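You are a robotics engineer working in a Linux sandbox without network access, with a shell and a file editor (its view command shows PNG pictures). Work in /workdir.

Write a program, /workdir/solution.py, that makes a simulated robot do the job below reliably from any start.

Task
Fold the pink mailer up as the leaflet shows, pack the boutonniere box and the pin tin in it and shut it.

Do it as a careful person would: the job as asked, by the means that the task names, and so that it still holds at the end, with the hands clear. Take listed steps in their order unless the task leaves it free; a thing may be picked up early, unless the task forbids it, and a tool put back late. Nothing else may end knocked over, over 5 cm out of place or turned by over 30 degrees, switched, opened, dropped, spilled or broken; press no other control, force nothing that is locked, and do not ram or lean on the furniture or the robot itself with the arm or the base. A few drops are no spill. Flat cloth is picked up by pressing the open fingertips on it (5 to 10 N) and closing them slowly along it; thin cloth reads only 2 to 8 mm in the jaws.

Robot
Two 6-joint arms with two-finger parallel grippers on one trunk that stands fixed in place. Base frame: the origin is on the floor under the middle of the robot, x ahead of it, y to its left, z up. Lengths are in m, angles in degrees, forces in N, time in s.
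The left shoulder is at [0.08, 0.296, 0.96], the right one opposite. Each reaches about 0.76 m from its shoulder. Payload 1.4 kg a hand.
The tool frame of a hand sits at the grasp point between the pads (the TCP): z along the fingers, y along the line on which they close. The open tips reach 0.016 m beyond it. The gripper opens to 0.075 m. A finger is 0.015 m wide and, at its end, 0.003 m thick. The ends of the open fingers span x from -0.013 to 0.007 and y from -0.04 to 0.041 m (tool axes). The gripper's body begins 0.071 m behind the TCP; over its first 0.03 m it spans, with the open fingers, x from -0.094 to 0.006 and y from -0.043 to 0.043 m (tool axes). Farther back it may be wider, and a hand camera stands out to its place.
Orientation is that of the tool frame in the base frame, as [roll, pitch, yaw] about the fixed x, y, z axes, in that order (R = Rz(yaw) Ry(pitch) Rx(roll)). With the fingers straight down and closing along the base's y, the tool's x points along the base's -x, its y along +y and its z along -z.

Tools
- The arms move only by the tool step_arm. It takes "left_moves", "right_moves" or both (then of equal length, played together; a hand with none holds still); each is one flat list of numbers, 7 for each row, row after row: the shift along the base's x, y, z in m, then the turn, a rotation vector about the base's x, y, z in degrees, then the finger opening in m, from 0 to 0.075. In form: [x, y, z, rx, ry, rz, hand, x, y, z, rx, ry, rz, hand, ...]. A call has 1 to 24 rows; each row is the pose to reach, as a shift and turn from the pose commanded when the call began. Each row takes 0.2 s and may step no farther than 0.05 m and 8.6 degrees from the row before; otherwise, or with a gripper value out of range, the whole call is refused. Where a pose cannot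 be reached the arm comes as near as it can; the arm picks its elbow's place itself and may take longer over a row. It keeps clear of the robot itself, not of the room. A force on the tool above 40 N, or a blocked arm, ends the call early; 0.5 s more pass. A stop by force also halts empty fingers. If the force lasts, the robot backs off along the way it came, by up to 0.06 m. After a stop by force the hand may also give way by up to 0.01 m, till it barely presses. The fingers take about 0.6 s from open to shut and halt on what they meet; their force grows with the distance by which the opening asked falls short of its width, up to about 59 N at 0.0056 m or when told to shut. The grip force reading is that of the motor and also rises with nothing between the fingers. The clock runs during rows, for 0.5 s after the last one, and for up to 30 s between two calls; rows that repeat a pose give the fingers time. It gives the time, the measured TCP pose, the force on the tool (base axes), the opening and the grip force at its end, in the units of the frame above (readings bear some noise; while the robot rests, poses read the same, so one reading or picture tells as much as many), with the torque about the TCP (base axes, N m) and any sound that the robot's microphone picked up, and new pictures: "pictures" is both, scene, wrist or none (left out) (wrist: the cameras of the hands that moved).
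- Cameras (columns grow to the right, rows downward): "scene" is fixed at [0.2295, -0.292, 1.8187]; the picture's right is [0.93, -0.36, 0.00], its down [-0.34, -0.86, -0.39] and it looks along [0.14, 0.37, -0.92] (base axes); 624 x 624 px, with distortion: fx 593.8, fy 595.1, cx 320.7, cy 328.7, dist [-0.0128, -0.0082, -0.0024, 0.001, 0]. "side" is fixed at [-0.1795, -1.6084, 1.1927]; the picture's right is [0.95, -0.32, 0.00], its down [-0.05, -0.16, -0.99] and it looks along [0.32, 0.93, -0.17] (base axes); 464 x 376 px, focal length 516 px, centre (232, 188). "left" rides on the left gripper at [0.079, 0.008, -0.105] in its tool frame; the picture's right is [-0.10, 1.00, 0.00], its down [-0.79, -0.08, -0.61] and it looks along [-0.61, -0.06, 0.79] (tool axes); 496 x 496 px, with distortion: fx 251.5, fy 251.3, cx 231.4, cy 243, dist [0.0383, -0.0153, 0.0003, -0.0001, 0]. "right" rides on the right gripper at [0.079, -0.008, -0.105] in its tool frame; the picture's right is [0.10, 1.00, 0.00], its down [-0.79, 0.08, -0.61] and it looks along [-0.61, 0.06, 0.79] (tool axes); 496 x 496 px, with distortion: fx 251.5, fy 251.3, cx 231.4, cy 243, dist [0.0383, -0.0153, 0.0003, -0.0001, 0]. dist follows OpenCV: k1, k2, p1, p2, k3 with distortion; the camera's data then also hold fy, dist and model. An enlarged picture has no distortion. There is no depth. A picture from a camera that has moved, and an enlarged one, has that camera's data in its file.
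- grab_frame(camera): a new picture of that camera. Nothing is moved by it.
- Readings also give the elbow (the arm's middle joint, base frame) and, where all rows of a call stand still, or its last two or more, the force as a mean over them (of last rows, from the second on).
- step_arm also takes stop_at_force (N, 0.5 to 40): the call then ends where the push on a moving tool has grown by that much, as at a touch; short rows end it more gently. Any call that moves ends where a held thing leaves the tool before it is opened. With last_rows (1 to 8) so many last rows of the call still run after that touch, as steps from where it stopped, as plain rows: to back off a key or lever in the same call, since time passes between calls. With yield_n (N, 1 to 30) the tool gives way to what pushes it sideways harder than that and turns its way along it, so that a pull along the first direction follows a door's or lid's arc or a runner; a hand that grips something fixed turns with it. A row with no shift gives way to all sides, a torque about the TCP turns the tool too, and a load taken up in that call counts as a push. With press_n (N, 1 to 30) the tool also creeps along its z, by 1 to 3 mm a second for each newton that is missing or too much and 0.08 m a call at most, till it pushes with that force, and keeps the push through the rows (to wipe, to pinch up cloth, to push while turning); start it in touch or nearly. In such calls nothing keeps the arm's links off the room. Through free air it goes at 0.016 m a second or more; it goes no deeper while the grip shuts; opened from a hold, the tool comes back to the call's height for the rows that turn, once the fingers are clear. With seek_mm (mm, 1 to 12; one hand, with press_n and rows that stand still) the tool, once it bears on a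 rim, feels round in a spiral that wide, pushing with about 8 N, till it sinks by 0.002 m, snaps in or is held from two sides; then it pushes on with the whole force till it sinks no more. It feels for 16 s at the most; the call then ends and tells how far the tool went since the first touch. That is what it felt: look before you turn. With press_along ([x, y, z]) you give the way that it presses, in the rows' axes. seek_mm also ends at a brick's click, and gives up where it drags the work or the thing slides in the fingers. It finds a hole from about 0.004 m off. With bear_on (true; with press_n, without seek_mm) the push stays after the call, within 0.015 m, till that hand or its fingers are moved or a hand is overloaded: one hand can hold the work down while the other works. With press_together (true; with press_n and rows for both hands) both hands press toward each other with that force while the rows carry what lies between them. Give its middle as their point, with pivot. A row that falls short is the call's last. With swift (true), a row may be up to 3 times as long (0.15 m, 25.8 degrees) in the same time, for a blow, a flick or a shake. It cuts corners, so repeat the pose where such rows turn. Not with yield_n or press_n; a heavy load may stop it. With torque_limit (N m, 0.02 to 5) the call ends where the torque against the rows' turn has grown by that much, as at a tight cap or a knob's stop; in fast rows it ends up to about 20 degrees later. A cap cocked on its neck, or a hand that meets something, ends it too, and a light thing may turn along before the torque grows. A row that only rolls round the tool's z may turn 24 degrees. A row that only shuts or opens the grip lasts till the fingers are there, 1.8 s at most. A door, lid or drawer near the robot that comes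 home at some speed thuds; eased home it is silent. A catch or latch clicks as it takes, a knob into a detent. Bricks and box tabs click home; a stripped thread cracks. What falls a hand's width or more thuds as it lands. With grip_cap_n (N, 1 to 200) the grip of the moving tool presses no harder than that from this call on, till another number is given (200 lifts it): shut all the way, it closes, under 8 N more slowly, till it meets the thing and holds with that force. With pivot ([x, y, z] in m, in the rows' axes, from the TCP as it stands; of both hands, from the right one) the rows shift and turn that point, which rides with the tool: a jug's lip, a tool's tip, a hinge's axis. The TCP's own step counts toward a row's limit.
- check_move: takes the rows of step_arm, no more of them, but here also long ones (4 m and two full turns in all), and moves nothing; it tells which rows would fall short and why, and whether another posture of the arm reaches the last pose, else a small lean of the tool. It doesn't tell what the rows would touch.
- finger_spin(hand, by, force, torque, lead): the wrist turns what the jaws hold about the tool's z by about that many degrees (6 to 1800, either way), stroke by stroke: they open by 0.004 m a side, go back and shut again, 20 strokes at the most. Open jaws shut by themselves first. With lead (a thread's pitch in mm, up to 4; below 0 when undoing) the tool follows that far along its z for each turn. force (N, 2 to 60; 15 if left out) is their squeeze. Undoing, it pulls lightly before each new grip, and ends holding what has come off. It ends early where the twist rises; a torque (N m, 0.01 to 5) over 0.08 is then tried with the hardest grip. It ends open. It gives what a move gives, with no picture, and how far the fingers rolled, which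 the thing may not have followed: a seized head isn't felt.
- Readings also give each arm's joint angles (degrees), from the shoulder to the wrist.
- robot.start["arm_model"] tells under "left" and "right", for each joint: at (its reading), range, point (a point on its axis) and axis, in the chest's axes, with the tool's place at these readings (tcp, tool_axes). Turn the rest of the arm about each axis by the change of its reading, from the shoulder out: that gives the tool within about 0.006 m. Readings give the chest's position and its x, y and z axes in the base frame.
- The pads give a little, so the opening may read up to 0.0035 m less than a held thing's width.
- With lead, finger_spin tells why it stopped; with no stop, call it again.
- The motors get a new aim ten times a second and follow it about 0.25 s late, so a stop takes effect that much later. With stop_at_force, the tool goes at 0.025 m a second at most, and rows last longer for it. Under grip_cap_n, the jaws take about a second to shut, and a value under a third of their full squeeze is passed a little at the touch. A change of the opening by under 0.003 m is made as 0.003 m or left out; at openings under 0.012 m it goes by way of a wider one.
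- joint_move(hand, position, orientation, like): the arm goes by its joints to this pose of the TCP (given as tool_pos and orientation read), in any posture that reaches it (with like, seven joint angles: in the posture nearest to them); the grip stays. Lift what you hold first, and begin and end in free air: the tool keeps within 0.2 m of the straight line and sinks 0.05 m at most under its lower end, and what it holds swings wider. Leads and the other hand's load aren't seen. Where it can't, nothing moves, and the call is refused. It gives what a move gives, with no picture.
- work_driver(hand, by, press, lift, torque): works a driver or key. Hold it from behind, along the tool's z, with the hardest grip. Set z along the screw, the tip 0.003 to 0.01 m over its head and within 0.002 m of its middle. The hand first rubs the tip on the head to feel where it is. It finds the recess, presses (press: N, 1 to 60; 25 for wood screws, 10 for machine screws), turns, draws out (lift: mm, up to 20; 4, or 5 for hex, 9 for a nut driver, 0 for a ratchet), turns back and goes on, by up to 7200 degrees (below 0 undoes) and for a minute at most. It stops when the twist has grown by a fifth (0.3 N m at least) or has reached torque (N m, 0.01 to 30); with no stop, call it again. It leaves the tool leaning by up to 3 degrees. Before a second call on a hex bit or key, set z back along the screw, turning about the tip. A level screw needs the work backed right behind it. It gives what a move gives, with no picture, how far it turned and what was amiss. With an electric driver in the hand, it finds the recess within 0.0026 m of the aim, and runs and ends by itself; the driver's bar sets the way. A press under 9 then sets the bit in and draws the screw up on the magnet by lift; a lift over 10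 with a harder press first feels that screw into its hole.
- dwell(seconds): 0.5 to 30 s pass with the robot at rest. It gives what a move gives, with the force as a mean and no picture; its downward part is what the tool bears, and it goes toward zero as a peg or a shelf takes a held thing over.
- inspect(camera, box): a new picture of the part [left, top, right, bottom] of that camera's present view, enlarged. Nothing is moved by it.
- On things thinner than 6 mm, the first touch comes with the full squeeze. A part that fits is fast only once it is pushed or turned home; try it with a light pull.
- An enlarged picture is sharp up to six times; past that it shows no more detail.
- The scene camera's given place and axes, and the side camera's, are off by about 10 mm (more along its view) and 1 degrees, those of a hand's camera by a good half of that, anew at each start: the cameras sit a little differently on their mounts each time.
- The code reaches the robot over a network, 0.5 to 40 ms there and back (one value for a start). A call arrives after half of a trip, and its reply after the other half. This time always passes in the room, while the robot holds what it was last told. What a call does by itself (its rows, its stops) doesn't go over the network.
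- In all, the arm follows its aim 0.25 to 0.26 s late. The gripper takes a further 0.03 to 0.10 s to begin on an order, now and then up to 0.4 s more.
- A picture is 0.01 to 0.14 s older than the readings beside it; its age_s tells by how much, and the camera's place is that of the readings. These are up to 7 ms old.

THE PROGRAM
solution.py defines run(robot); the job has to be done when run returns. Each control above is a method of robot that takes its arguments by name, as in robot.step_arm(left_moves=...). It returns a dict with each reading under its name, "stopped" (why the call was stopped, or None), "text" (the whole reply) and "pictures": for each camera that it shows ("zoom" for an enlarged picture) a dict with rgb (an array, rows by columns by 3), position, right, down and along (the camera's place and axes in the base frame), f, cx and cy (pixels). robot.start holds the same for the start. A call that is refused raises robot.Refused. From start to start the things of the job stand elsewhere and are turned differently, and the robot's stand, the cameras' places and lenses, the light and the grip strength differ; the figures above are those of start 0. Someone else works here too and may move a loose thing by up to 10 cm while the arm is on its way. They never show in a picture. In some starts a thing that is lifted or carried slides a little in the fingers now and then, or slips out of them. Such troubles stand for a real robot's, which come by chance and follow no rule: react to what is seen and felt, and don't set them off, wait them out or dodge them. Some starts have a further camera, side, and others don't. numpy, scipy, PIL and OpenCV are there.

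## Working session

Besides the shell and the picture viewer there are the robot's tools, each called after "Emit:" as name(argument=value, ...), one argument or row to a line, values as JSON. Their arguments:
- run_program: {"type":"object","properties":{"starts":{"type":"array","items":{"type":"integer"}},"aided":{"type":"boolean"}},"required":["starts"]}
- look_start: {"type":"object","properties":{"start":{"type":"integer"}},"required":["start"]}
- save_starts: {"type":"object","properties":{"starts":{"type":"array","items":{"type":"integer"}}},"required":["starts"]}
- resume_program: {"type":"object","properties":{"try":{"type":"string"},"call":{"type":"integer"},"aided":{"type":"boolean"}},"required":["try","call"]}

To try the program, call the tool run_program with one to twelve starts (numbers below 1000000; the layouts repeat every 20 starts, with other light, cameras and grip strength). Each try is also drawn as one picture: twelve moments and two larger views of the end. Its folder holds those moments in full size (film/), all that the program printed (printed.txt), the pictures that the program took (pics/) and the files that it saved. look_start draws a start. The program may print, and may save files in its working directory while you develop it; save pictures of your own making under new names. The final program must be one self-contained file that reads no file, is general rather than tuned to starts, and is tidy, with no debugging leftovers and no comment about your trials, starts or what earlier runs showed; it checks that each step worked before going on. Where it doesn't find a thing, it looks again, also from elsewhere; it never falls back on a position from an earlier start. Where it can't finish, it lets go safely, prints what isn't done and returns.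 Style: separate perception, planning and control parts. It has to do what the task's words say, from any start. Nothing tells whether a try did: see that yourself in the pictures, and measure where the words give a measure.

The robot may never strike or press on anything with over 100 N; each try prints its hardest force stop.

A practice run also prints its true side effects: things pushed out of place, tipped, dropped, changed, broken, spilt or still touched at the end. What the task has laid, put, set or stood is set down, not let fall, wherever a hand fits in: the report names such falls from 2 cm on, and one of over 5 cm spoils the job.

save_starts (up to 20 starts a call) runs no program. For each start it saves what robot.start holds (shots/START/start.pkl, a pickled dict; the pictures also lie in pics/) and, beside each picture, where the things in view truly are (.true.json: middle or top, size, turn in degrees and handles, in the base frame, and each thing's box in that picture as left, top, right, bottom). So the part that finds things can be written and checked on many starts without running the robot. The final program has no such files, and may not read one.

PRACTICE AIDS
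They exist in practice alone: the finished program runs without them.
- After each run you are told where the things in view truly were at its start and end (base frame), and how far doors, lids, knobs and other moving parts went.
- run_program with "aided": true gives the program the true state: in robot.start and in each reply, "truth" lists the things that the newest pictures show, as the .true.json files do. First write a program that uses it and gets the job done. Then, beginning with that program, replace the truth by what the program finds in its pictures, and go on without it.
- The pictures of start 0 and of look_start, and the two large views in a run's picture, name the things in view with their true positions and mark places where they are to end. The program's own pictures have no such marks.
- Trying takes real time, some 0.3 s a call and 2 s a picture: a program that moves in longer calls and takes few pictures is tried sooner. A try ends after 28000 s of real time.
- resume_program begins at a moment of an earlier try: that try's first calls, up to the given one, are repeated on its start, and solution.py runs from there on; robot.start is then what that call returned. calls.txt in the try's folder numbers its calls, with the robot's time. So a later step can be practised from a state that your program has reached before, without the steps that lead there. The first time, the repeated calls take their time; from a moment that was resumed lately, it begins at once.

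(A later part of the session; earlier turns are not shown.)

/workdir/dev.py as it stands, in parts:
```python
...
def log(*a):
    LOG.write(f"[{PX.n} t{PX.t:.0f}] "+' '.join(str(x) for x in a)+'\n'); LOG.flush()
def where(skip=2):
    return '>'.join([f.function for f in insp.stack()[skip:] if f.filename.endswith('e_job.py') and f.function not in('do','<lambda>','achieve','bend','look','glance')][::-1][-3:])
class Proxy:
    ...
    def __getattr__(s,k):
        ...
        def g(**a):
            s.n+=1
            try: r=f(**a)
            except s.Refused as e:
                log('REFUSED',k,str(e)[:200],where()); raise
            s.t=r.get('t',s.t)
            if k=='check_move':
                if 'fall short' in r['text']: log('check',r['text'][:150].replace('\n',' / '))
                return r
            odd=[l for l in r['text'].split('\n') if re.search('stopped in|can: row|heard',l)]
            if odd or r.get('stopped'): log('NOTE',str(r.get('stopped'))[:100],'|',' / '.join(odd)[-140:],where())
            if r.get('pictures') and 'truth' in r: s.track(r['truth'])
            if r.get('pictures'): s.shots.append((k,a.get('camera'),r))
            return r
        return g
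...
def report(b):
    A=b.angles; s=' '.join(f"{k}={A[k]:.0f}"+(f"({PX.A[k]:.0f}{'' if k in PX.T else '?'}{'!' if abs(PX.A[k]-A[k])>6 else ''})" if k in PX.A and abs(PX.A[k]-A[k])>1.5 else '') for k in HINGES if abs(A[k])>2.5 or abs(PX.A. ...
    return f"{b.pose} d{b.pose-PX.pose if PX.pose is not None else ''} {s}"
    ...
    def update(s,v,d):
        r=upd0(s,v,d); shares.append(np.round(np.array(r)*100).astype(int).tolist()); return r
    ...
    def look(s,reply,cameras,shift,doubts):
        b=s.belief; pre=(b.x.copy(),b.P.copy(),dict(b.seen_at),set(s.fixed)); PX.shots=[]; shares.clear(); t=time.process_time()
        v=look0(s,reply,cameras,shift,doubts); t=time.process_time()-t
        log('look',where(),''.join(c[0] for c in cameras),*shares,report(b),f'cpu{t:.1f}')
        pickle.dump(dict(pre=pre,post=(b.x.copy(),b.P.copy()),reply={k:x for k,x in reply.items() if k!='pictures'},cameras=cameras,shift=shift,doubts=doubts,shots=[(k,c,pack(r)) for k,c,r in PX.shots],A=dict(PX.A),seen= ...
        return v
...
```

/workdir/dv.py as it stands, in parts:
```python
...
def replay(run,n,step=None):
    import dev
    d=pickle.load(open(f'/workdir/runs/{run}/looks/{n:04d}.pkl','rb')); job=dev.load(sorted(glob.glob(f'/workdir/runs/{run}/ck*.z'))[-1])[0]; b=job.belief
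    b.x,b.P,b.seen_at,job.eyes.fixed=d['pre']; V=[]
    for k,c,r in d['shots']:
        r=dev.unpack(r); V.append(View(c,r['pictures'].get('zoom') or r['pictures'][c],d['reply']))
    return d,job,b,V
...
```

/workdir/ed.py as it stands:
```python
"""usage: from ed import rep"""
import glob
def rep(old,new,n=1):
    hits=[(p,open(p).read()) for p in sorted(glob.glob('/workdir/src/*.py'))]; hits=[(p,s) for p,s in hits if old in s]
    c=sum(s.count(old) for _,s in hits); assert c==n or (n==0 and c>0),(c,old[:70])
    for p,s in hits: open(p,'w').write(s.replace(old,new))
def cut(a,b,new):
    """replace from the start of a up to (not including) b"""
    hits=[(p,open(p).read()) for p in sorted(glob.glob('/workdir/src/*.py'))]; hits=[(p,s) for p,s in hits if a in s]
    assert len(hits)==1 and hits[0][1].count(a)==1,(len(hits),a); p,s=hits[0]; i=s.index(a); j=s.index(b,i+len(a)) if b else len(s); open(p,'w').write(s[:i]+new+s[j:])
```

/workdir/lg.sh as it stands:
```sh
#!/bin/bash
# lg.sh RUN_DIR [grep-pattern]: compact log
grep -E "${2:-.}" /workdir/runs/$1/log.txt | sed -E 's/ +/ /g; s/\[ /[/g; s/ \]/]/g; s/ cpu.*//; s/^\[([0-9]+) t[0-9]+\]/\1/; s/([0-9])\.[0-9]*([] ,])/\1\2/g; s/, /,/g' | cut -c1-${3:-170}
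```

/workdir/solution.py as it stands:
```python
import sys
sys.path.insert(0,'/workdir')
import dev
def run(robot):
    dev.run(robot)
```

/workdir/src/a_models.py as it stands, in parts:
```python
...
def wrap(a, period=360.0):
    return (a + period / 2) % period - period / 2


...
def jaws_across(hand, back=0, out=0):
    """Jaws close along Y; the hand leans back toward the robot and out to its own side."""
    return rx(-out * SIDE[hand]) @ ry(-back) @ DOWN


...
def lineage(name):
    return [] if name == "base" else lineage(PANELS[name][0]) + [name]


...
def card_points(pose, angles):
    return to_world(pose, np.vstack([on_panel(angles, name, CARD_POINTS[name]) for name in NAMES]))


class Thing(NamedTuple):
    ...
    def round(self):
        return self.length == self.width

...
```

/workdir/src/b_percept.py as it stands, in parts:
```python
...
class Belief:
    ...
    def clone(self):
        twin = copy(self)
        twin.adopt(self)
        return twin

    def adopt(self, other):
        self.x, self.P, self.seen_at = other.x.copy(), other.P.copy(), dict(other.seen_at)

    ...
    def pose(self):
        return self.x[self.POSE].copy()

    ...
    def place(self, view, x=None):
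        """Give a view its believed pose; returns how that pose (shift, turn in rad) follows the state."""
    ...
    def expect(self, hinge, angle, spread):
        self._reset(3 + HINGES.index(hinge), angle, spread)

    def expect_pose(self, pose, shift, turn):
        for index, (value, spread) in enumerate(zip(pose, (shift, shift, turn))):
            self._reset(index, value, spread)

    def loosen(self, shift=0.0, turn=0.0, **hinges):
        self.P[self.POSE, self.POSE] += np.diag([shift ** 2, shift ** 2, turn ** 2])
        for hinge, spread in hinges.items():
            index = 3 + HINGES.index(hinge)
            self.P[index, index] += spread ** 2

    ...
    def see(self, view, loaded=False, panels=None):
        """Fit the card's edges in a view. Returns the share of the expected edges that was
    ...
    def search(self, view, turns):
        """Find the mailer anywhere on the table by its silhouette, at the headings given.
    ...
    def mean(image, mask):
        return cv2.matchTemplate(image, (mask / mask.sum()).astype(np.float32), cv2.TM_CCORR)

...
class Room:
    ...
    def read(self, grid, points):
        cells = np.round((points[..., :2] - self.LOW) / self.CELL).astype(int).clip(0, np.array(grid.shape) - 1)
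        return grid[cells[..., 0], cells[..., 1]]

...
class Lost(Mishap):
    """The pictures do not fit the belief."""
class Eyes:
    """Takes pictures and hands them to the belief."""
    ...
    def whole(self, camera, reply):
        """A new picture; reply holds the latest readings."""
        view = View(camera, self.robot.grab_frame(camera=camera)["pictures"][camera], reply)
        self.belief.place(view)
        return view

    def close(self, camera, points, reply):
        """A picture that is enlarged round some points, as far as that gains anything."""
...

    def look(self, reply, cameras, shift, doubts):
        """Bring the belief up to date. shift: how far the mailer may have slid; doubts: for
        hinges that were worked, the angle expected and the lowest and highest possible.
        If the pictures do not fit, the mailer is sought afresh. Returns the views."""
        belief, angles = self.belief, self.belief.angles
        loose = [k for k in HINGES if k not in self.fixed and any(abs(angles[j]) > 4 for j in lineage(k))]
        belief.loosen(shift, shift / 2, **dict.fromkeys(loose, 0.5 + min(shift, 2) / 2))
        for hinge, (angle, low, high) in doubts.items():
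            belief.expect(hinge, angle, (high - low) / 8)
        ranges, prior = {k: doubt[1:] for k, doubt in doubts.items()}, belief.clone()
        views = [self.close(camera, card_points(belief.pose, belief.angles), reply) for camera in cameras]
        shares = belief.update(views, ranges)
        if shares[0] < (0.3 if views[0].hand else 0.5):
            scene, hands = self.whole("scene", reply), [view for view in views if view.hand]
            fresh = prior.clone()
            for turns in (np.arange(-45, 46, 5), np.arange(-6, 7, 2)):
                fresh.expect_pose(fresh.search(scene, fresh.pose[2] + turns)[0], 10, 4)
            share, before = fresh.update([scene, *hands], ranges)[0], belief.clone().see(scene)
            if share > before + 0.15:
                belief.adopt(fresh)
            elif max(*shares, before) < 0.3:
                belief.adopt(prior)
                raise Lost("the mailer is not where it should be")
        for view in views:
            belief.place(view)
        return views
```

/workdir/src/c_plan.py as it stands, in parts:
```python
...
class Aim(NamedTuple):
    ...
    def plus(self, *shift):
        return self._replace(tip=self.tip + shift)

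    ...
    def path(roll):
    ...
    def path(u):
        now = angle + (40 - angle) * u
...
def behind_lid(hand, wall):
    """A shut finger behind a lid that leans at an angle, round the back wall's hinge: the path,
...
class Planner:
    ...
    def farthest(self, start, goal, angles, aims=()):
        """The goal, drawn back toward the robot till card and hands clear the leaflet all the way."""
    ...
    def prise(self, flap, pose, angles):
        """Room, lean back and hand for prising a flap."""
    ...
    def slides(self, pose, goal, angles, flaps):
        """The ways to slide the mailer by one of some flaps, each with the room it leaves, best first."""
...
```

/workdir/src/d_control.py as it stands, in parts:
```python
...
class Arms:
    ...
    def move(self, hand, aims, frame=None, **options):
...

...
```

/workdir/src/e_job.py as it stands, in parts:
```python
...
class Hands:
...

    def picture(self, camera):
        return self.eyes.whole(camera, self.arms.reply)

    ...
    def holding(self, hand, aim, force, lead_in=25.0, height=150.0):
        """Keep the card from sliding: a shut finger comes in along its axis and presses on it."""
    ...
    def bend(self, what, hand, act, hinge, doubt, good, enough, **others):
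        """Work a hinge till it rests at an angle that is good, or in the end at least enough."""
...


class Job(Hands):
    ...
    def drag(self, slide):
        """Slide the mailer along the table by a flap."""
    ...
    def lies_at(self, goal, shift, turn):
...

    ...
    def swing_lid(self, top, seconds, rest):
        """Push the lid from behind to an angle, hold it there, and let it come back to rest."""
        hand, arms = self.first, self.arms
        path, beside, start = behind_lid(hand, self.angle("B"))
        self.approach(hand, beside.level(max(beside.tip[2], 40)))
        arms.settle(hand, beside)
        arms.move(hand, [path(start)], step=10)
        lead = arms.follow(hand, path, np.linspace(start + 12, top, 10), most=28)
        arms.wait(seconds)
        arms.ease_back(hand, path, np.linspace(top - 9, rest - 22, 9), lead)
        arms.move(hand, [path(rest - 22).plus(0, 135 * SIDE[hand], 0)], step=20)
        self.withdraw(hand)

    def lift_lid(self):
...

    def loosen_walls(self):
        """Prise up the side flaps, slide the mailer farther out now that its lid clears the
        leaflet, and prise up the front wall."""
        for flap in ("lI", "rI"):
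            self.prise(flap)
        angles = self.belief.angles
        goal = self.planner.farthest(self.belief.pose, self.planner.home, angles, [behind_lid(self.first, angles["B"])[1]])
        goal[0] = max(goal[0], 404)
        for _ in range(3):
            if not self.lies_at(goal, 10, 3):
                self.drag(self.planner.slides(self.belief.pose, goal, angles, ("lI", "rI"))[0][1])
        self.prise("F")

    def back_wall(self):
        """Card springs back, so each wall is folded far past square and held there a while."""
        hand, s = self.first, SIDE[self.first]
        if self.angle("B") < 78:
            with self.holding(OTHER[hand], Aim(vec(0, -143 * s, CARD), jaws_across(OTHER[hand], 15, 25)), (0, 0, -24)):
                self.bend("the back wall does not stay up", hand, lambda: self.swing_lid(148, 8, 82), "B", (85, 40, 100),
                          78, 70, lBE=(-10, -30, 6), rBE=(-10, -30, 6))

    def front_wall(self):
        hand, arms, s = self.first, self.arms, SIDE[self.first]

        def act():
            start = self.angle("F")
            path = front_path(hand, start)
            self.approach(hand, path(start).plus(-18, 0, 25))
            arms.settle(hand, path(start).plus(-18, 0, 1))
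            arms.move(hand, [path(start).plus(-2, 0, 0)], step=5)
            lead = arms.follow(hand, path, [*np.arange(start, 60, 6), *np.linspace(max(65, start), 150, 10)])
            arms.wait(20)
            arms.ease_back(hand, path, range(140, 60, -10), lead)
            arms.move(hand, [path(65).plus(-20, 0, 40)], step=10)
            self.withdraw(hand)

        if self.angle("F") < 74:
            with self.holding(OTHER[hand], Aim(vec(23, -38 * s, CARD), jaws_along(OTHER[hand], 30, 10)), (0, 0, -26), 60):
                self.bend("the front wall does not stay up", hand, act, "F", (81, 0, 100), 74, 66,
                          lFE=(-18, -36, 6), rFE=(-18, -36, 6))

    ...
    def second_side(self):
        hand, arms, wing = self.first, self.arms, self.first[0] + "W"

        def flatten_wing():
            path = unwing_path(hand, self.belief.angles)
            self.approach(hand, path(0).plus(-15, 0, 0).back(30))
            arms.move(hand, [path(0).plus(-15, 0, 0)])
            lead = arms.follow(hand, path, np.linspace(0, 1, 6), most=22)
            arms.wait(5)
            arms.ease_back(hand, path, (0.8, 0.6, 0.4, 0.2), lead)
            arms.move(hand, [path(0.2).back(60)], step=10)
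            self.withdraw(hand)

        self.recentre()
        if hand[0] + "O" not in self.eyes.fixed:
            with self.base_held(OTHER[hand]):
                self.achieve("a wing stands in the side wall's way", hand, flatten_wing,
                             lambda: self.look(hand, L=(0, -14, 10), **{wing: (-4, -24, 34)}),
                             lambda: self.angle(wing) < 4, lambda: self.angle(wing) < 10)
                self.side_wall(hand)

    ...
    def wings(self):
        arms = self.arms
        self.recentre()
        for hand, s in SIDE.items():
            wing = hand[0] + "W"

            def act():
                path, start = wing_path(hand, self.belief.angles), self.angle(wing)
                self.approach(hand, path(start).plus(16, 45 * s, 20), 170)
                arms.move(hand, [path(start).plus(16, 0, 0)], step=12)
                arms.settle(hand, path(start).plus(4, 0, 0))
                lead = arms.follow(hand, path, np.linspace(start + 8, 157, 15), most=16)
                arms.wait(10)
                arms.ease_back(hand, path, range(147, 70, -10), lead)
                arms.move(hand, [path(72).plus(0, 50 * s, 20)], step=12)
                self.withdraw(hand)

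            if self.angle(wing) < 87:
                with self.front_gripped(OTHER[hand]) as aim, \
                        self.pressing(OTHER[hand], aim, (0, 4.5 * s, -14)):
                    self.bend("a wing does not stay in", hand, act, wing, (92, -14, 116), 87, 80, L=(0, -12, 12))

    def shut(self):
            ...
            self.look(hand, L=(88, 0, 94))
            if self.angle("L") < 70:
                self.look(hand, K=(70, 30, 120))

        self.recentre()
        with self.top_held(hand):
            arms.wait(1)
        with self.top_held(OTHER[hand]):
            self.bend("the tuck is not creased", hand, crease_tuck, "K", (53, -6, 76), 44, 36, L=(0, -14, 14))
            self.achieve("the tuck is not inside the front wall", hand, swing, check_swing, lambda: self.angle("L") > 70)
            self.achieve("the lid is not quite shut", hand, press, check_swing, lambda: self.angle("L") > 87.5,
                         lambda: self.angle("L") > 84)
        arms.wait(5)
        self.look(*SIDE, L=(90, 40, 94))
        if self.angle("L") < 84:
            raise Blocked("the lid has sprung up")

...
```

View /workdir/runs/064_start3/film.png

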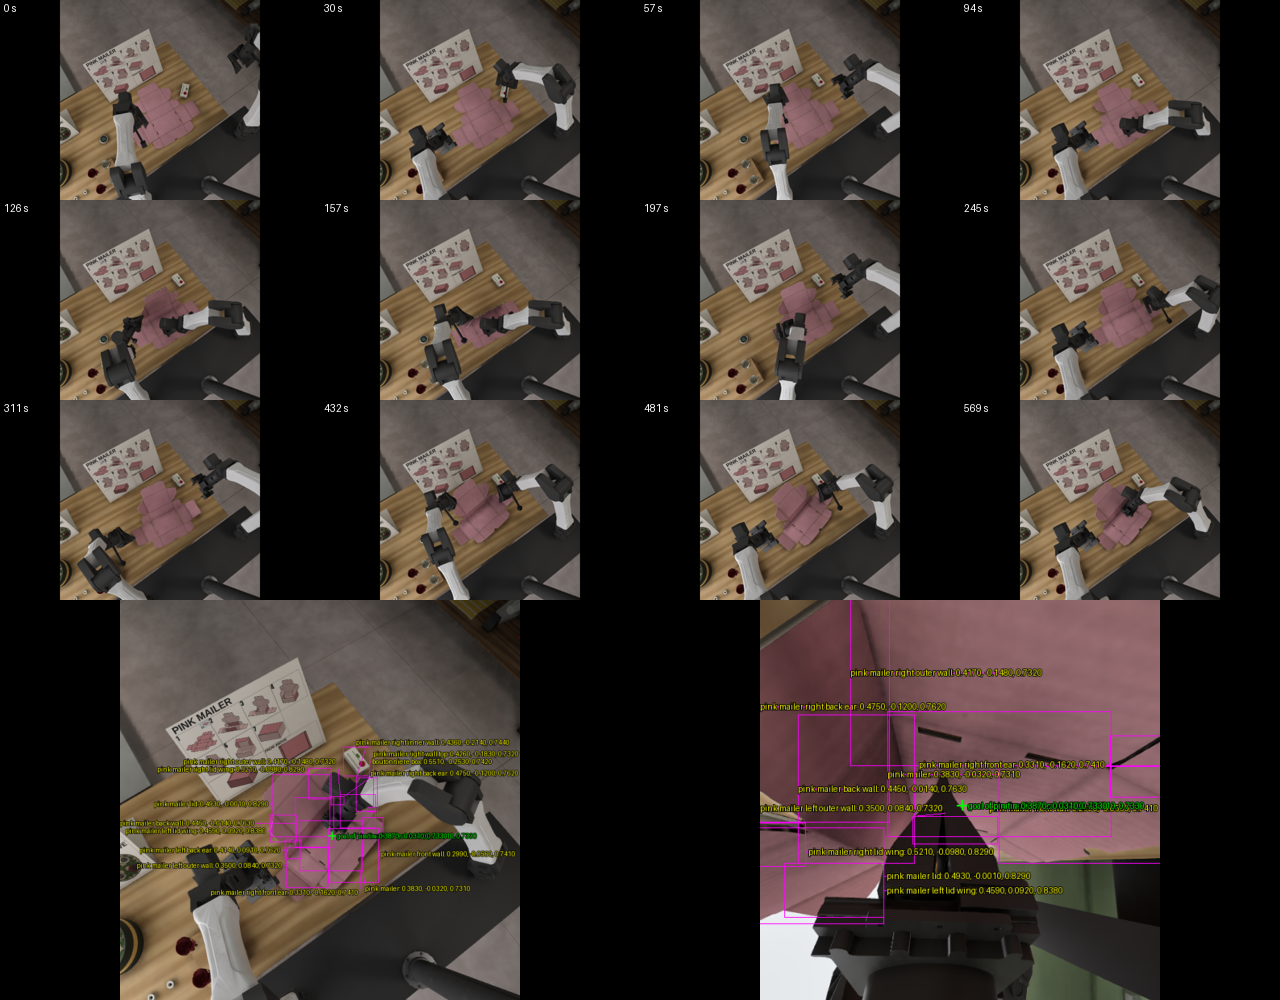

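```bash
cd /workdir && cp solution.py wrap.py && cat > snap.py <<'E'
import cv2, numpy as np
def run(robot):
    ims=[]
    for c,box in (('scene',[170,200,470,500]),('side',[150,90,350,290]),('left',None),('right',None)):
        try:
            r=robot.inspect(camera=c,box=box) if box else robot.grab_frame(camera=c)
        except robot.Refused: continue
        ims.append(cv2.resize(next(iter(r['pictures'].values()))['rgb'],(480,480)))
        T={t['name'].replace('pink mailer ',''):round(t['now']) for t in r.get('truth',[]) if 'now' in t and abs(t['now'])>3}
    print(T)
    while len(ims)<4: ims.append(ims[0]*0)
    cv2.imwrite('/workdir/v/a.png',np.vstack([np.hstack(ims[:2]),np.hstack(ims[2:])])[...,::-1])
E
cp snap.py solution.py; sed -n 1,3p runs/064_start3/calls.txt; sed -n 293,316p runs/064_start3/calls.txt | tr '\n' ';'
```

```text
1 4.4 s step_arm
2 4.4 s grab_frame
3 4.7 s inspect
293 400.6 s step_arm;294 401.5 s step_arm;295 401.5 s grab_frame;296 402.4 s step_arm;297 403.1 s step_arm;298 403.8 s step_arm;299 404.5 s step_arm;300 407.9 s step_arm;301 409.0 s step_arm;302 410.1 s step_arm;303 411.4 s step_arm;304 412.6 s step_arm;305 413.7 s step_arm;306 414.6 s step_arm;307 415.6 s step_arm;308 416.7 s step_arm;309 417.8 s step_arm;310 418.9 s step_arm;311 427.5 s dwell;312 431.6 s step_arm;313 433.5 s step_arm;314 437.5 s step_arm;315 437.5 s inspect;316 437.6 s inspect;
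```

Emit:
resume_program(
  try="064_start3",
  call=310,
  aided=true,
)

```text
start 3: the program ran to its end; ended at 419 s after 4 calls; force stops 0; side effects: mailer back is still touched; mailer right side is still touched; mailer lid is still touched; picture: runs/065_start3/film.png
truly, at the start (base frame, m): pink mailer middle [0.357, -0.023, 0.731], turned -95.0 degrees; boutonniere box middle [0.467, -0.245, 0.742], turned 132.0 degrees; pink mailer inside top [0.361, -0.023, 0.733], turned -95.0 degrees; pin tin middle [0.489, 0.353, 0.739], turned 49.0 degrees; pink mailer left wall top middle [0.371, 0.134, 0.731], turned to 0.0 degrees (shut 90.0, open 0.0); pink mailer left inner wall middle [0.374, 0.169, 0.731], turned to 0.0 degrees (shut 90.0, open 0.0); pink mailer left outer wall middle [0.368, 0.098, 0.731], turned to -0.0 degrees (shut 90.0, open 0.0); pink mailer left front ear middle [0.279, 0.095, 0.731], turned to -0.0 degrees (shut 90.0, open 0.0); pink mailer left back ear middle [0.454, 0.079, 0.731], turned to 0.0 degrees (shut 90.0, open 0.0); short cream rose middle [0.336, 0.383, 0.808], turned -90.0 degrees; short cream rose middle [0.246, 0.383, 0.808], turned -90.0 degrees; pink mailer front wall middle [0.269, -0.015, 0.731], turned to 0.0 degrees (shut 90.0, open 0.0); pink mailer left lid wing middle [0.542, 0.062, 0.731], turned to 0.0 degrees (shut 90.0, open 0.0); pink mailer back wall middle [0.446, -0.031, 0.731], turned to -0.0 degrees (shut 90.0, open 0.0); short red rose middle [0.336, 0.459, 0.808], turned -90.0 degrees; pink mailer lid middle [0.533, -0.038, 0.731], turned to -0.0 degrees (shut 90.0, open 0.0)
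truly, at the end (base frame, m): pink mailer middle [0.406, -0.026, 0.731], turned -83.0 degrees; boutonniere box middle [0.551, -0.253, 0.742], turned 179.0 degrees; pink mailer inside top [0.41, -0.026, 0.733], turned -83.0 degrees; pin tin middle [0.489, 0.353, 0.739], turned 49.0 degrees; pink mailer right wall top middle [0.424, -0.182, 0.731], turned to 2.2 degrees (shut 90.0, open 0.0); pink mailer right outer wall middle [0.42, -0.147, 0.731], turned to -0.1 degrees (shut 90.0, open 0.0); pink mailer right inner wall middle [0.428, -0.214, 0.745], turned to 22.4 degrees (shut 90.0, open 0.0); pink mailer left back ear middle [0.427, 0.087, 0.754], turned to -7.9 degrees (shut 90.0, open 0.0); pink mailer left lid wing middle [0.379, 0.07, 0.825], turned to 26.5 degrees (shut 90.0, open 0.0); pink mailer right back ear middle [0.453, -0.131, 0.754], turned to -8.0 degrees (shut 90.0, open 0.0); pink mailer left outer wall middle [0.391, 0.094, 0.732], turned to 0.3 degrees (shut 90.0, open 0.0); pink mailer back wall middle [0.437, -0.023, 0.752], turned to 140.4 degrees (shut 90.0, open 0.0); pink mailer lid middle [0.401, -0.027, 0.827], turned to -39.2 degrees (shut 90.0, open 0.0); pink mailer right front ear middle [0.333, -0.146, 0.741], turned to 1.4 degrees (shut 90.0, open 0.0); pink mailer right lid wing middle [0.413, -0.127, 0.827], turned to 0.1 degrees (shut 90.0, open 0.0); pink mailer left wall top middle [0.387, 0.129, 0.732], turned to 0.7 degrees (shut 90.0, open 0.0)
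truly, parts that move: pink mailer left wall top turns from 90 (shut) to 0 (open) degrees: 0 at the start, -1.3 to 5.7 on the way, 0.7 at the end; pink mailer left inner wall turns from 90 (shut) to 0 (open) degrees: 0 at the start, -0.1 to 44.1 on the way, 22.2 at the end; pink mailer left outer wall turns from 90 (shut) to 0 (open) degrees: -0 at the start, -1.6 to 2.4 on the way, 0.3 at the end; pink mailer left front ear turns from 90 (shut) to 0 (open) degrees: -0 at the start, -0 to 0.1 on the way, 0.1 at the end; pink mailer left back ear turns from 90 (shut) to 0 (open) degrees: 0 at the start, -7.9 to 0.2 on the way, -7.9 at the end; pink mailer front wall turns from 90 (shut) to 0 (open) degrees: 0 at the start, 0 to 44.1 on the way, 19.3 at the end; pink mailer left lid wing turns from 90 (shut) to 0 (open) degrees: 0 at the start, 0 to 55.1 on the way, 26.5 at the end; pink mailer back wall turns from 90 (shut) to 0 (open) degrees: -0 at the start, -0.1 to 140.6 on the way, 140.4 at the end
{'right inner wall': 22, 'left back ear': -8, 'left lid wing': 26, 'right back ear': -8, 'back wall': 140, 'lid': -39}
```

View /workdir/v/a.png

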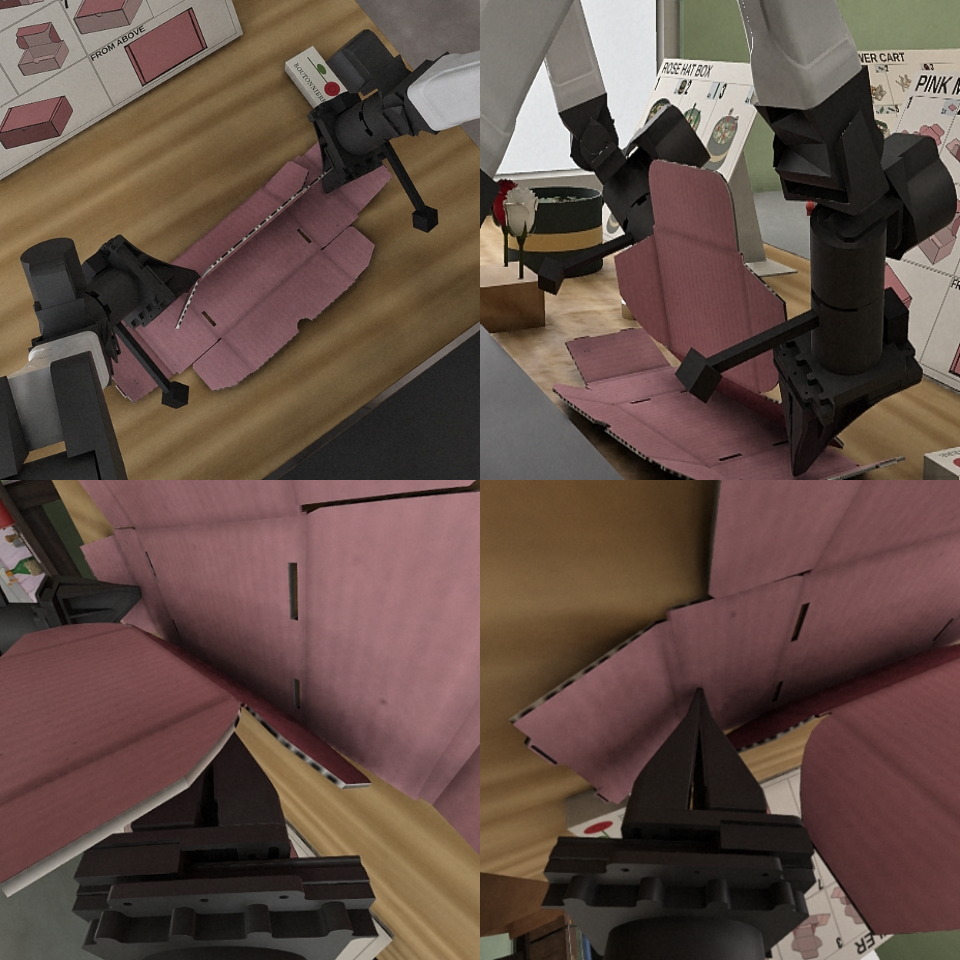

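```bash
cd /workdir && cp wrap.py solution.py
python3 - <<'E'
from ed import *
cut('''    def look(self, reply, cameras, shift, doubts):''',None,'''    def look(self, reply, cameras, shift, doubts):
        """Bring the belief up to date. shift: how far the mailer may have slid; doubts: for
        hinges that were worked, the angle expected and the lowest and highest possible.
        Returns the views."""
        belief, angles = self.belief, self.belief.angles
        loose = [k for k in HINGES if k not in self.fixed and any(abs(angles[j]) > 4 for j in lineage(k))]
        belief.loosen(shift, shift / 2, **dict.fromkeys(loose, 0.5 + min(shift, 2) / 2))
        for hinge, (angle, low, high) in doubts.items():
            belief.expect(hinge, angle, (high - low) / 8)
        ranges, prior = {k: doubt[1:] for k, doubt in doubts.items()}, belief.clone()
        views = [self.close(camera, card_points(belief.pose, belief.angles), reply) for camera in cameras]
        if belief.update(views, ranges)[0] < (0.3 if views[0].hand else 0.75):
            wide = {k: (prior.angles[k] - 44, min(prior.angles[k] + 30, 130)) for k in loose if k[1:] != "T"}
            for k, (low, high) in ranges.items():
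                wide[k] = min(low, wide.get(k, (low,))[0]), max(high, wide.get(k, (high,))[-1])
            self.rethink(prior, [self.whole("scene", reply), *(view for view in views if view.hand)], ranges, wide)
        for view in views:
            belief.place(view)
        return views

    def rethink(self, prior, views, *ranges):
        """The pictures fit badly: seek the mailer afresh, and try its hinges over wider ranges."""
        moved = prior.clone()
        for turns in (np.arange(-45, 46, 5), np.arange(-6, 7, 2)):
            moved.expect_pose(moved.search(views[0], moved.pose[2] + turns)[0], 10, 4)
        prior.loosen(5, 3)
        rivals = [self.belief.clone()]
        for start, doubtful in [(prior, ranges[-1]), *((moved, doubtful) for doubtful in ranges)]:
            rivals.append(start.clone())
            rivals[-1].update(views, doubtful)
        shares = np.array([[rival.clone().see(view) for view in views] for rival in rivals])
        merits = shares[:, 0] + shares.mean(1) - 0.12 * np.sign(range(len(rivals)))
        if shares.max() < 0.3:
            self.belief.adopt(prior)
            raise Lost("the mailer is not where it should be")
        self.belief.adopt(rivals[merits.argmax()])
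''')
cut('''    def loosen_walls(self):''','''    def back_wall(self):''','''    def bring_out(self, shift, turn):
        """Slide the mailer by a side flap as far out as the leaflet allows, if it is that far off."""
        angles = self.belief.angles
        fingers = [behind_lid(self.first, angles["B"])[1]] if angles["B"] < 70 else []
        goal = self.planner.farthest(self.belief.pose, self.planner.home, angles, fingers)
        goal[0] = max(goal[0], 404)
        for _ in range(3):
            if not self.lies_at(goal, shift, turn):
                self.drag(self.planner.slides(self.belief.pose, goal, angles, ("lI", "rI"))[0][1])

    def loosen_walls(self):
        for flap in ("lI", "rI"):
            self.prise(flap)
        self.bring_out(10, 3)
        self.prise("F")

''')
cut('''        if self.angle("B") < 78:''','''    def front_wall(self):''','''        if self.angle("B") < 78:
            self.bring_out(20, 6)
            with self.holding(OTHER[hand], Aim(vec(0, -146 * s, CARD), jaws_across(OTHER[hand], 15, 36)), (0, 0, -24)):
                self.bend("the back wall does not stay up", hand, lambda: self.swing_lid(148, 8, 82), "B", (85, 40, 100),
                          78, 70, L=(0, -40, 12), lBE=(-3, -30, 6), rBE=(-3, -30, 6))

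''')
rep('''        if self.angle("F") < 74:
''','''        if self.angle("F") < 74:
            self.bring_out(12, 4)
''')
rep('''L=(0, -14, 10), **{wing''','''L=self.about("L", 12), **{wing''')
rep('''87, 80, L=(0, -12, 12))''','''87, 80, L=self.about("L", 12))''')
rep('''44, 36, L=(0, -14, 14))''','''44, 36, L=self.about("L", 14))''')
rep('''    def picture(self, camera):
''','''    def about(self, hinge, doubt):
        return self.angle(hinge), self.angle(hinge) - doubt, self.angle(hinge) + doubt

    def picture(self, camera):
''')
s=open('dev.py').read()
s=s.replace('''            if odd or r.get('stopped'): log('NOTE',str(r.get('stopped'))[:100],'|',' / '.join(odd)[-140:],where())''','''            if odd or r.get('stopped'):
                msg=re.sub(r'.*as far as the arm can: row \\d+ |short by','',' / '.join(odd))[-110:]; key=(re.sub(r'[\\d.]+','',msg),where())
                if key!=s.__dict__.get('key') or s.n>s.kn+2 or r.get('stopped'): log('NOTE',str(r.get('stopped') or '')[:100],msg,where())
                s.key,s.kn=key,s.n''')
open('dev.py','w').write(s)
E
cat > t.py <<'E'
import sys; sys.path.insert(0,'/workdir')
from dv import *
import inspect; print(inspect.getsource(replay))
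E
python3 t.py
```

```text
def replay(run,n,step=None):
    import dev
    d=pickle.load(open(f'/workdir/runs/{run}/looks/{n:04d}.pkl','rb')); job=dev.load(sorted(glob.glob(f'/workdir/runs/{run}/ck*.z'))[-1])[0]; b=job.belief
    b.x,b.P,b.seen_at,job.eyes.fixed=d['pre']; V=[]
    for k,c,r in d['shots']:
        r=dev.unpack(r); V.append(View(c,r['pictures'].get('zoom') or r['pictures'][c],d['reply']))
    return d,job,b,V
```

```bash
cd /workdir && cat >> dv.py <<'E'
def relook(run,n,doubts=None):
    """run Eyes.look again on the stored pictures"""
    import dev,time
    d,job,b,V=replay(run,n); e=job.eyes; e.belief=b
    e.close=lambda c,p,r:next(v for v in V if (v.hand or 'scene')==c); e.whole=lambda c,r:[v for v in V if (v.hand or 'scene')==c][-1]
    t=time.process_time(); e.look(d['reply'],d['cameras'],d['shift'],d['doubts'] if doubts is None else doubts); t=time.process_time()-t
    dev.PX=type('P',(),dict(A=d['A'],T=d['seen'],pose=d['pose'])); print(n,[round(b.clone().see(v),2) for v in V],dev.report(b),f'{t:.1f}s'); return d,job,b,V
E
cat > t.py <<'E'
import sys; sys.path.insert(0,'/workdir')
from dv import *
for n in (317,341,380,180): relook('064_start3',n)
E
python3 t.py
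```

```text
317 [np.float64(0.76), np.float64(0.84), np.float64(0.82)] [402.  -22.1   8. ] d[-2.1  3.9  0.4] F=16 B=78(76) L=-39(-36) lBE=-6(0?!) lI=23 lW=25(27) rBE=-10(-0!) rI=24 rW=-12(0!) 10.8s
341 [np.float64(0.46), np.float64(0.54), np.float64(0.71)] [380.8 -29.   16.4] d[-1.9  3.9  0.4] F=17 B=107(77!) L=-21(-36?!) K=19(0?!) lI=22 lW=-12(29!) rBE=-34(-1!) rI=25(22) rW=31(0!) 10.3s
380 [np.float64(0.64), np.float64(0.53)] [380.4 -28.   16.6] d[-2.7  4.3  0.6] F=16 B=102(76!) L=0(-37!) lI=22 lW=26(29) rFE=3 rBE=-28(-1!) rI=25(22) 11.2s
180 [np.float64(1.0), np.float64(0.83)] [355.9 -23.4  -5.5] d[-2.4  3.5  0.5] B=54 lI=20 lW=27 0.5s
```

```bash
cd /workdir && python3 - <<'E'
from ed import *
cut('''            wide = {k: (prior.angles[k] - 44''',None,'''            self.rethink(prior, [self.whole("scene", reply), *(view for view in views if view.hand)], ranges, loose)
        for view in views:
            belief.place(view)
        return views

    def rethink(self, prior, views, ranges, loose):
        """The pictures fit badly. Seek the mailer afresh, and try its hinges over wider ranges:
        first those of the walls and the lid, then those of the flaps."""
        def fitted(start, doubtful):
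            rival = start.clone()
            rival.update(views, doubtful)
            return rival

        def merit(rival):
            shares = [rival.clone().see(view) for view in views]
            return (shares[0] + np.mean(shares)) / 2 + 0.05 * (rival is self.belief)

        def widened(hinges):
            low, high = ({k: pick(prior.angles[k] + reach, *ranges.get(k, [prior.angles[k]])) for k in hinges}
                         for pick, reach in ((min, -44), (max, 30)))
            return {k: (low[k], min(high[k], 130)) for k in hinges}

        moved, doubted = prior.clone(), {*loose, *ranges}
        for turns in (np.arange(-45, 46, 5), np.arange(-6, 7, 2)):
            moved.expect_pose(moved.search(views[0], moved.pose[2] + turns)[0], 10, 4)
        prior.loosen(5, 3)
        walls = doubted & {"B", "L", "F", "lO", "rO"}
        best = max(self.belief, fitted(prior, widened(walls)), fitted(moved, ranges), fitted(moved, widened(walls)),
                   key=merit)
        best = max(best, fitted(best, widened(doubted - walls - {"lT", "rT"})), key=merit)
        if merit(best) < 0.3:
            self.belief.adopt(prior)
            raise Lost("the mailer is not where it should be")
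        self.belief.adopt(best)
''')
rep('''78, 70, L=(0, -40, 12), lBE=(-3, -30, 6), rBE=(-3, -30, 6))''','''78, 70, L=(0, -40, 12))''')
rep('''        arms.move(hand, [path(rest - 22).plus(0, 135 * SIDE[hand], 0)], step=20)
''','''        arms.move(hand, [path(rest - 22).plus(0, 135 * SIDE[hand], 0)], step=20)
        self.belief.loosen(lBE=3, rBE=3)
''')
E
cat > t.py <<'E'
import sys; sys.path.insert(0,'/workdir')
from dv import *
for n in (317,): relook('064_start3',n,{'B':(85,40,100),'L':(0,-40,12)})
for n in (317,): relook('064_start3',n,{'B':(85,40,100)})
for n in (341,380): relook('064_start3',n)
E
python3 t.py
```

```text
317 [np.float64(0.96), np.float64(0.97), np.float64(0.95)] [401.9 -21.4   8.1] d[-2.1  4.6  0.5] F=16 B=76 L=-36 lI=23 lW=30(27) rI=25(22) 9.2s
317 [np.float64(0.96), np.float64(0.97), np.float64(0.95)] [401.9 -21.4   8.1] d[-2.1  4.6  0.5] F=17 B=76 L=-36 lI=23 lW=27 rI=23 8.5s
341 [np.float64(0.44), np.float64(0.48), np.float64(0.67)] [380.7 -28.7  16.4] d[-2.   4.1  0.4] F=16 B=109(77!) L=-10(-36?!) lBE=-12(-1!) lI=23 lW=26(29) rBE=-7(-1!) rI=24 10.8s
380 [np.float64(0.95), np.float64(0.96)] [380.4 -28.   16.6] d[-2.7  4.3  0.6] F=17 B=77 L=-38 lI=22 lW=29 rBE=-28(-1!) rI=24(22) 11.0s
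```

Emit:
resume_program(
  try="064_start3",
  call=278,
  aided=true,
)

```text
start 3: the program ran to its end; ended at 1189 s after 541 calls; force stops 0; side effects: none; picture: runs/066_start3/film.png
truly, at the start (base frame, m): pink mailer middle [0.357, -0.023, 0.731], turned -95.0 degrees; boutonniere box middle [0.467, -0.245, 0.742], turned 132.0 degrees; pink mailer inside top [0.361, -0.023, 0.733], turned -95.0 degrees; pin tin middle [0.489, 0.353, 0.739], turned 49.0 degrees; pink mailer left wall top middle [0.371, 0.134, 0.731], turned to 0.0 degrees (shut 90.0, open 0.0); pink mailer left inner wall middle [0.374, 0.169, 0.731], turned to 0.0 degrees (shut 90.0, open 0.0); pink mailer left outer wall middle [0.368, 0.098, 0.731], turned to -0.0 degrees (shut 90.0, open 0.0); pink mailer left front ear middle [0.279, 0.095, 0.731], turned to -0.0 degrees (shut 90.0, open 0.0); pink mailer left back ear middle [0.454, 0.079, 0.731], turned to 0.0 degrees (shut 90.0, open 0.0); short cream rose middle [0.336, 0.383, 0.808], turned -90.0 degrees; short cream rose middle [0.246, 0.383, 0.808], turned -90.0 degrees; pink mailer front wall middle [0.269, -0.015, 0.731], turned to 0.0 degrees (shut 90.0, open 0.0); pink mailer left lid wing middle [0.542, 0.062, 0.731], turned to 0.0 degrees (shut 90.0, open 0.0); pink mailer back wall middle [0.446, -0.031, 0.731], turned to -0.0 degrees (shut 90.0, open 0.0); short red rose middle [0.336, 0.459, 0.808], turned -90.0 degrees; pink mailer lid middle [0.533, -0.038, 0.731], turned to -0.0 degrees (shut 90.0, open 0.0)
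truly, at the end (base frame, m): pink mailer middle [0.539, -0.179, 0.745], turned -50.0 degrees; boutonniere box middle [0.595, -0.292, 0.742], turned -151.0 degrees; pink mailer inside top [0.542, -0.176, 0.746], turned -50.0 degrees; pin tin middle [0.489, 0.353, 0.739], turned 49.0 degrees; pink mailer front wall middle [0.496, -0.215, 0.791], turned to 74.2 degrees (shut 90.0, open 0.0); short cream rose middle [0.336, 0.383, 0.808], turned -90.0 degrees; pink mailer left front ear middle [0.462, -0.134, 0.791], turned to 92.8 degrees (shut 90.0, open 0.0); short cream rose middle [0.246, 0.383, 0.808], turned -90.0 degrees; pink mailer right front ear middle [0.574, -0.273, 0.791], turned to 65.3 degrees (shut 90.0, open 0.0); pink mailer left outer wall middle [0.463, -0.085, 0.749], turned to 7.4 degrees (shut 90.0, open 0.0); short red rose middle [0.336, 0.459, 0.808], turned -90.0 degrees; pink mailer left wall top middle [0.441, -0.057, 0.754], turned to 0.6 degrees (shut 90.0, open 0.0); pink mailer left back ear middle [0.521, -0.074, 0.771], turned to 73.5 degrees (shut 90.0, open 0.0); pink mailer left inner wall middle [0.424, -0.031, 0.769], turned to 19.4 degrees (shut 90.0, open 0.0); pink mailer right inner wall middle [0.637, -0.27, 0.815], turned to 72.9 degrees (shut 90.0, open 0.0); rose rack middle [0.29, 0.422, 0.755], turned -90.0 degrees
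truly, parts that move: pink mailer left wall top turns from 90 (shut) to 0 (open) degrees: 0 at the start, -1.3 to 5.7 on the way, 0.6 at the end; pink mailer left inner wall turns from 90 (shut) to 0 (open) degrees: 0 at the start, -0.1 to 44.1 on the way, 19.4 at the end; pink mailer left outer wall turns from 90 (shut) to 0 (open) degrees: -0 at the start, -0.7 to 9.6 on the way, 7.4 at the end; pink mailer left front ear turns from 90 (shut) to 0 (open) degrees: -0 at the start, -40.6 to 155.7 on the way, 92.8 at the end; pink mailer left back ear turns from 90 (shut) to 0 (open) degrees: 0 at the start, -10.9 to 152.4 on the way, 73.5 at the end; pink mailer front wall turns from 90 (shut) to 0 (open) degrees: 0 at the start, 0 to 150 on the way, 74.2 at the end; pink mailer left lid wing turns from 90 (shut) to 0 (open) degrees: 0 at the start, 0 to 55.1 on the way, 10.9 at the end; pink mailer back wall turns from 90 (shut) to 0 (open) degrees: -0 at the start, -0.1 to 141.4 on the way, 69.2 at the end
resumed ('064_start3', 4)
UNFINISHED roll the second side wall short
```

```bash
cd /workdir && ./lg.sh 066_start3 . 220 | grep -v "touch " | head -90
```

```text
278 ===== 4 fold up the back wall
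281 look back_wall>holding>approach r [97] [423 -15 -0] d[-2 4 0] F=19 B=51 lI=24(22) lW=27 rI=22
297 look back_wall>swing_lid>approach l [95] [424 -16 -0] d[-2 4 0] F=19 B=51 lI=24(22) lW=26 rI=22
310 follow back_wall>swing_lid l aim [-12 55 47] tip [-5 53 55] lead [-13 3 -9] F [2,1,5]
316 look back_wall sl [99,93] [422 -16 -0] d[-2 4 0] F=19 B=82 lI=23 lW=28 rI=23
320 ===== 5 fold up the front wall
323 look front_wall>holding>approach r [88] [423 -16 -0] d[-2 4 0] F=19 B=82 lI=23 lW=28 rI=23
337 look front_wall>act>approach l [86] [422 -16 0] d[-3 3 0] F=19 B=81 lI=23 lW=28 rI=24(22)
359 follow front_wall>act l aim [-12 53 28] tip [-13 52 30] lead [14 -6 3] F [-10,7,18]
365 look front_wall sl [98,81] [424 -15 -0] d[-2 4 0] F=84 B=81 lFE=-21 lI=23 lW=28 rFE=-21 rI=24(22)
369 ===== 6 fold in the first two ears
372 look first_ears>holding>approach r [97] [425 -15 -0] d[-1 4 0] F=84 B=81 lFE=-21 lI=23 lW=28 rFE=-21 rI=24(22)
384 look ear>act>approach l [93] [425 -16 -0] d[-1 4 0] F=84 B=81 lFE=-21 lI=23 lW=28 rFE=-21 rI=24(22?)
399 follow first_ears>ear>act l aim [-36 47 25] tip [-36 47 24] lead [-5 0 1] F [-0,-0,0]
405 look first_ears>ear sl [95,75] [425 -15 -0] d[-2 4 0] F=79 B=80 lFE=93 lI=22 lW=28 rFE=-21 rI=24(22)
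408 look ear>act>approach l [87] [425 -15 -0] d[-2 4 0] F=80 B=81 lFE=93 lI=22(19) lW=28 rFE=-21 rI=24(22?)
423 follow first_ears>ear>act l aim [38 46 25] tip [37 46 24] lead [2 0 -0] F [-1,0,0]
429 look first_ears>ear sl [93,83] [425 -15 -0] d[-2 4 0] F=80 B=70 lFE=93 lBE=91 lI=19 lW=27 rFE=-21 rI=24(22)
433 ===== 7 fold in the other ears and roll the first side wall
436 look first_side>holding>approach l [96] [425 -15 -0] d[-3 3 0] F=80 B=70 lFE=93 lBE=92 lI=19 lW=28 rFE=-21 rI=24(22)
453 look ear>act>approach r [93] [426 -15 -0] d[-3 4 0] F=79 B=70 lFE=93 lBE=92 lI=19 lW=28 rFE=-21 rI=24(22)
468 follow first_side>ear>act r aim [-36 -47 25] tip [-36 -47 25] lead [-2 0 -1] F [-0,-0,1]
474 look first_side>ear sr [95,85] [426 -14 -0] d[-2 5 0] F=79 B=70 lFE=93 lBE=92 lI=19 lW=28 rFE=94 rI=23
477 look ear>act>approach r [87] [426 -14 -0] d[-2 5 0] F=79 B=70 lFE=93 lBE=92 lI=19 lW=28 rFE=94 rI=22
492 follow first_side>ear>act r aim [38 -46 25] tip [38 -45 24] lead [1 -3 -1] F [-0,-0,1]
498 look first_side>ear sr [97,84] [426 -14 -0] d[-2 4 0] F=79 B=71 lFE=93 lBE=93(91) lI=18 lW=28 rFE=94 rBE=92 rI=21
509 look first_side>square_walls sr [93,83] [426 -14 -0] d[-2 4 0] F=79 B=83 lFE=93 lBE=93(91) lI=18 lW=28 rFE=94 rBE=92 rI=21
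519 look first_side>square_walls sr [94,83] [426 -14 -0] d[-2 4 0] F=79 B=83 lFE=93 lBE=93(91) lI=18 lW=27 rFE=94 rBE=92 rI=21
529 look first_side>square_walls sr [93,81] [426 -14 -0] d[-2 4 0] F=79 B=83 lFE=93 lBE=93(91) lI=18 lW=27 rFE=94 rBE=92 rI=21
532 look square_walls>push_front>approach r [80] [426 -14 -0] d[-2 5 0] F=79 B=83 lFE=93 lBE=93(91) lI=18 lW=27 rFE=94 rBE=92 rI=21
538 look first_side>square_walls sr [93,76] [426 -14 -0] d[-2 4 0] F=90 B=83 lFE=93 lBE=93(91) lI=18 lW=26 rFE=94 rBE=92 rI=21
541 look side_wall>stand_up>approach r [82] [426 -14 -0] d[-2 4 0] F=91 B=83 lFE=93 lBE=93(91) lI=18 lW=26 rFE=94 rBE=92 rI=21
554 follow first_side>side_wall>stand_up r aim [-12 -60 113] tip [-12 -59 113] lead [1 0 -0] F [0,-0,0]
559 look first_side>side_wall sr [95,94] [426 -14 -0] d[-2 4 0] F=90 B=83 lFE=93 lBE=93(91) lI=18 lW=26 rFE=94 rBE=92 rO=45 rI=27(26)
577 follow first_side>side_wall>crease r aim [-12 -64 54] tip [-10 -62 56] lead [-4 -6 -5] F [-1,0,2]
583 look first_side>side_wall>check_crease sr [91,82] [426 -14 -0] d[-2 4 0] F=90 B=83 lFE=93 lBE=93(91) lI=18 lW=26 rFE=94 rBE=89 rO=40 rT=48(40!) rI=23(32!)
600 follow first_side>side_wall>roll r aim [-12 -71 20] tip [-13 -72 19] lead [-4 -5 -4] F [-0,-1,1]
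601 NOTE stopped in row 2 (right hand): the held thing left the tool; the commanded pose is now the measured stopped in row 2 (right hand): the held thing left the tool; the commanded pose is now the measured one side_wa
604 jaws side_wall>roll>latch r 2 35 -> 9.0
605 jaws side_wall>roll>latch r 15 200 -> 15.3
609 jaws side_wall>roll>latch r 2 8 -> 10.5
616 jaws side_wall>roll>latch r 18 200 -> 18.0
619 jaws side_wall>roll>latch r 2 35 -> 9.0
620 jaws side_wall>roll>latch r 15 200 -> 15.0
622 jaws side_wall>roll>latch r 2 8 -> 9.0
629 jaws side_wall>roll>latch r 18 200 -> 18.0
632 jaws side_wall>roll>latch r 2 35 -> 9.0
633 jaws side_wall>roll>latch r 15 200 -> 15.3
635 jaws side_wall>roll>latch r 2 8 -> 9.6
642 jaws side_wall>roll>latch r 18 200 -> 18.0
645 jaws side_wall>roll>latch r 2 35 -> 9.3
646 jaws side_wall>roll>latch r 15 200 -> 15.6
649 jaws side_wall>roll>latch r 2 8 -> 9.6
656 jaws side_wall>roll>latch r 18 200 -> 17.7
657 jaws first_side>side_wall>roll r 26 200 -> 25.8
665 look first_side>side_wall>check_roll sr [94,73] [426 -19 -2] d[-2 4 0] F=90 B=83 lFE=93 lBE=94(90) lI=18(19) lW=26 rFE=94(90) rBE=89 rO=52(39?!) rT=82(40?!) rI=25(65!)
667 look first_side>side_wall>check_roll sr [92,77] [426 -19 -2] d[-2 4 0] F=90 B=83 lFE=93 lBE=94(90) lI=18(19) lW=26 rFE=94(90) rBE=89 rO=52(39?!) rT=55(40?!) rI=59(65!)
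670 look roll>near>approach r [76] [426 -18 -2] d[-2 5 0] F=90 B=83 lFE=93 lBE=94(90) lI=18(19?) lW=26 rFE=94(90) rBE=89 rO=52 rT=55(47!) rI=58(65!)
687 follow first_side>side_wall>roll r aim [-12 -71 20] tip [1 -38 34] lead [-4 -10 -4] F [-5,-9,13]
690 jaws side_wall>roll>latch r 2 35 -> 57.0
692 jaws side_wall>roll>latch r 15 200 -> 56.7
694 jaws side_wall>roll>latch r 2 8 -> 57.9
702 jaws side_wall>roll>latch r 18 200 -> 56.4
705 jaws side_wall>roll>latch r 2 35 -> 56.4
707 jaws side_wall>roll>latch r 15 200 -> 56.4
709 jaws side_wall>roll>latch r 2 8 -> 57.0
717 jaws side_wall>roll>latch r 18 200 -> 56.1
720 jaws side_wall>roll>latch r 2 35 -> 56.4
722 jaws side_wall>roll>latch r 15 200 -> 56.1
724 jaws side_wall>roll>latch r 2 8 -> 56.7
732 jaws side_wall>roll>latch r 18 200 -> 56.4
735 jaws side_wall>roll>latch r 2 35 -> 56.4
737 jaws side_wall>roll>latch r 15 200 -> 56.4
739 jaws side_wall>roll>latch r 2 8 -> 57.0
747 jaws side_wall>roll>latch r 18 200 -> 56.7
749 jaws first_side>side_wall>roll r 26 200 -> 56.7
758 look first_side>side_wall>check_roll sr [2,1] [7,5] [14,7] [22,52] [39,70] [490 -113 27] d[5 -3 1] F=72 B=107(68!) L=30(-1!) lFE=93(75!) lBE=94(73!) lI=18(19) lW=26(11!) rFE=94(64!) rBE=89 rO=112(51?!) rT=80(5!) rI=9
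763 ===== 8 roll the second side wall
767 BACK OFF ('left','right') the mailer is not where it should be
776 look find_again s [13] [22] [30] [27] [32] [552 -178 39] d[13 1 -0] F=90(74?!) B=90(69?!) L=44(-0?!) lFE=87(93?) lBE=94(74?!) lO=0(7?!) lI=18(19?) lW=26(11?!) rFE=90(65?!) rBE=90(79?!) rO=90(36?!) rT=80(5?!) rI=99(73
779 NOTE (row 6: joint 6 at its end (1 is at the shoulder); 0 m and 4 degrees) recentre>front_gripped>approach
785 BACK OFF ('left','right') short
787 NOTE (row 1: joint 6 at its end (1 is at the shoulder); 0 m and 4 degrees) back_off
793 look find_again slr [21,27,15] [29,28,19] [27,26,18] [28,29,19] [36,23,15] [552 -178 39] d[8 -3 -0] F=90(74!) B=90(69?!) L=44(-0?!) lFE=83(93!) lBE=94(74!) lO=0(7!) lI=34(19!) lW=44(11?!) rFE=90(65!) rBE=90(79?!) rO=
794 NOTE (row 6: joint 6 at its end (1 is at the shoulder); 0 m and 4 degrees) recentre>front_gripped>approach
800 BACK OFF ('left','right') short
802 NOTE (row 1: joint 6 at its end (1 is at the shoulder); 0 m and 5 degrees) back_off
808 look find_again slr [25,23,19] [28,22,17] [31,25,15] [32,28,18] [34,23,16] [552 -178 39] d[8 -3 -0] F=90(74!) B=90(69?!) L=44(-0?!) lFE=103(93!) lBE=94(74!) lO=0(7!) lI=54(19!) lW=64(11?!) rFE=90(65!) rBE=90(79?!) rO
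809 NOTE (row 6: joint 6 at its end (1 is at the shoulder); 0 m and 4 degrees) recentre>front_gripped>approach
815 BACK OFF ('left','right') short
```

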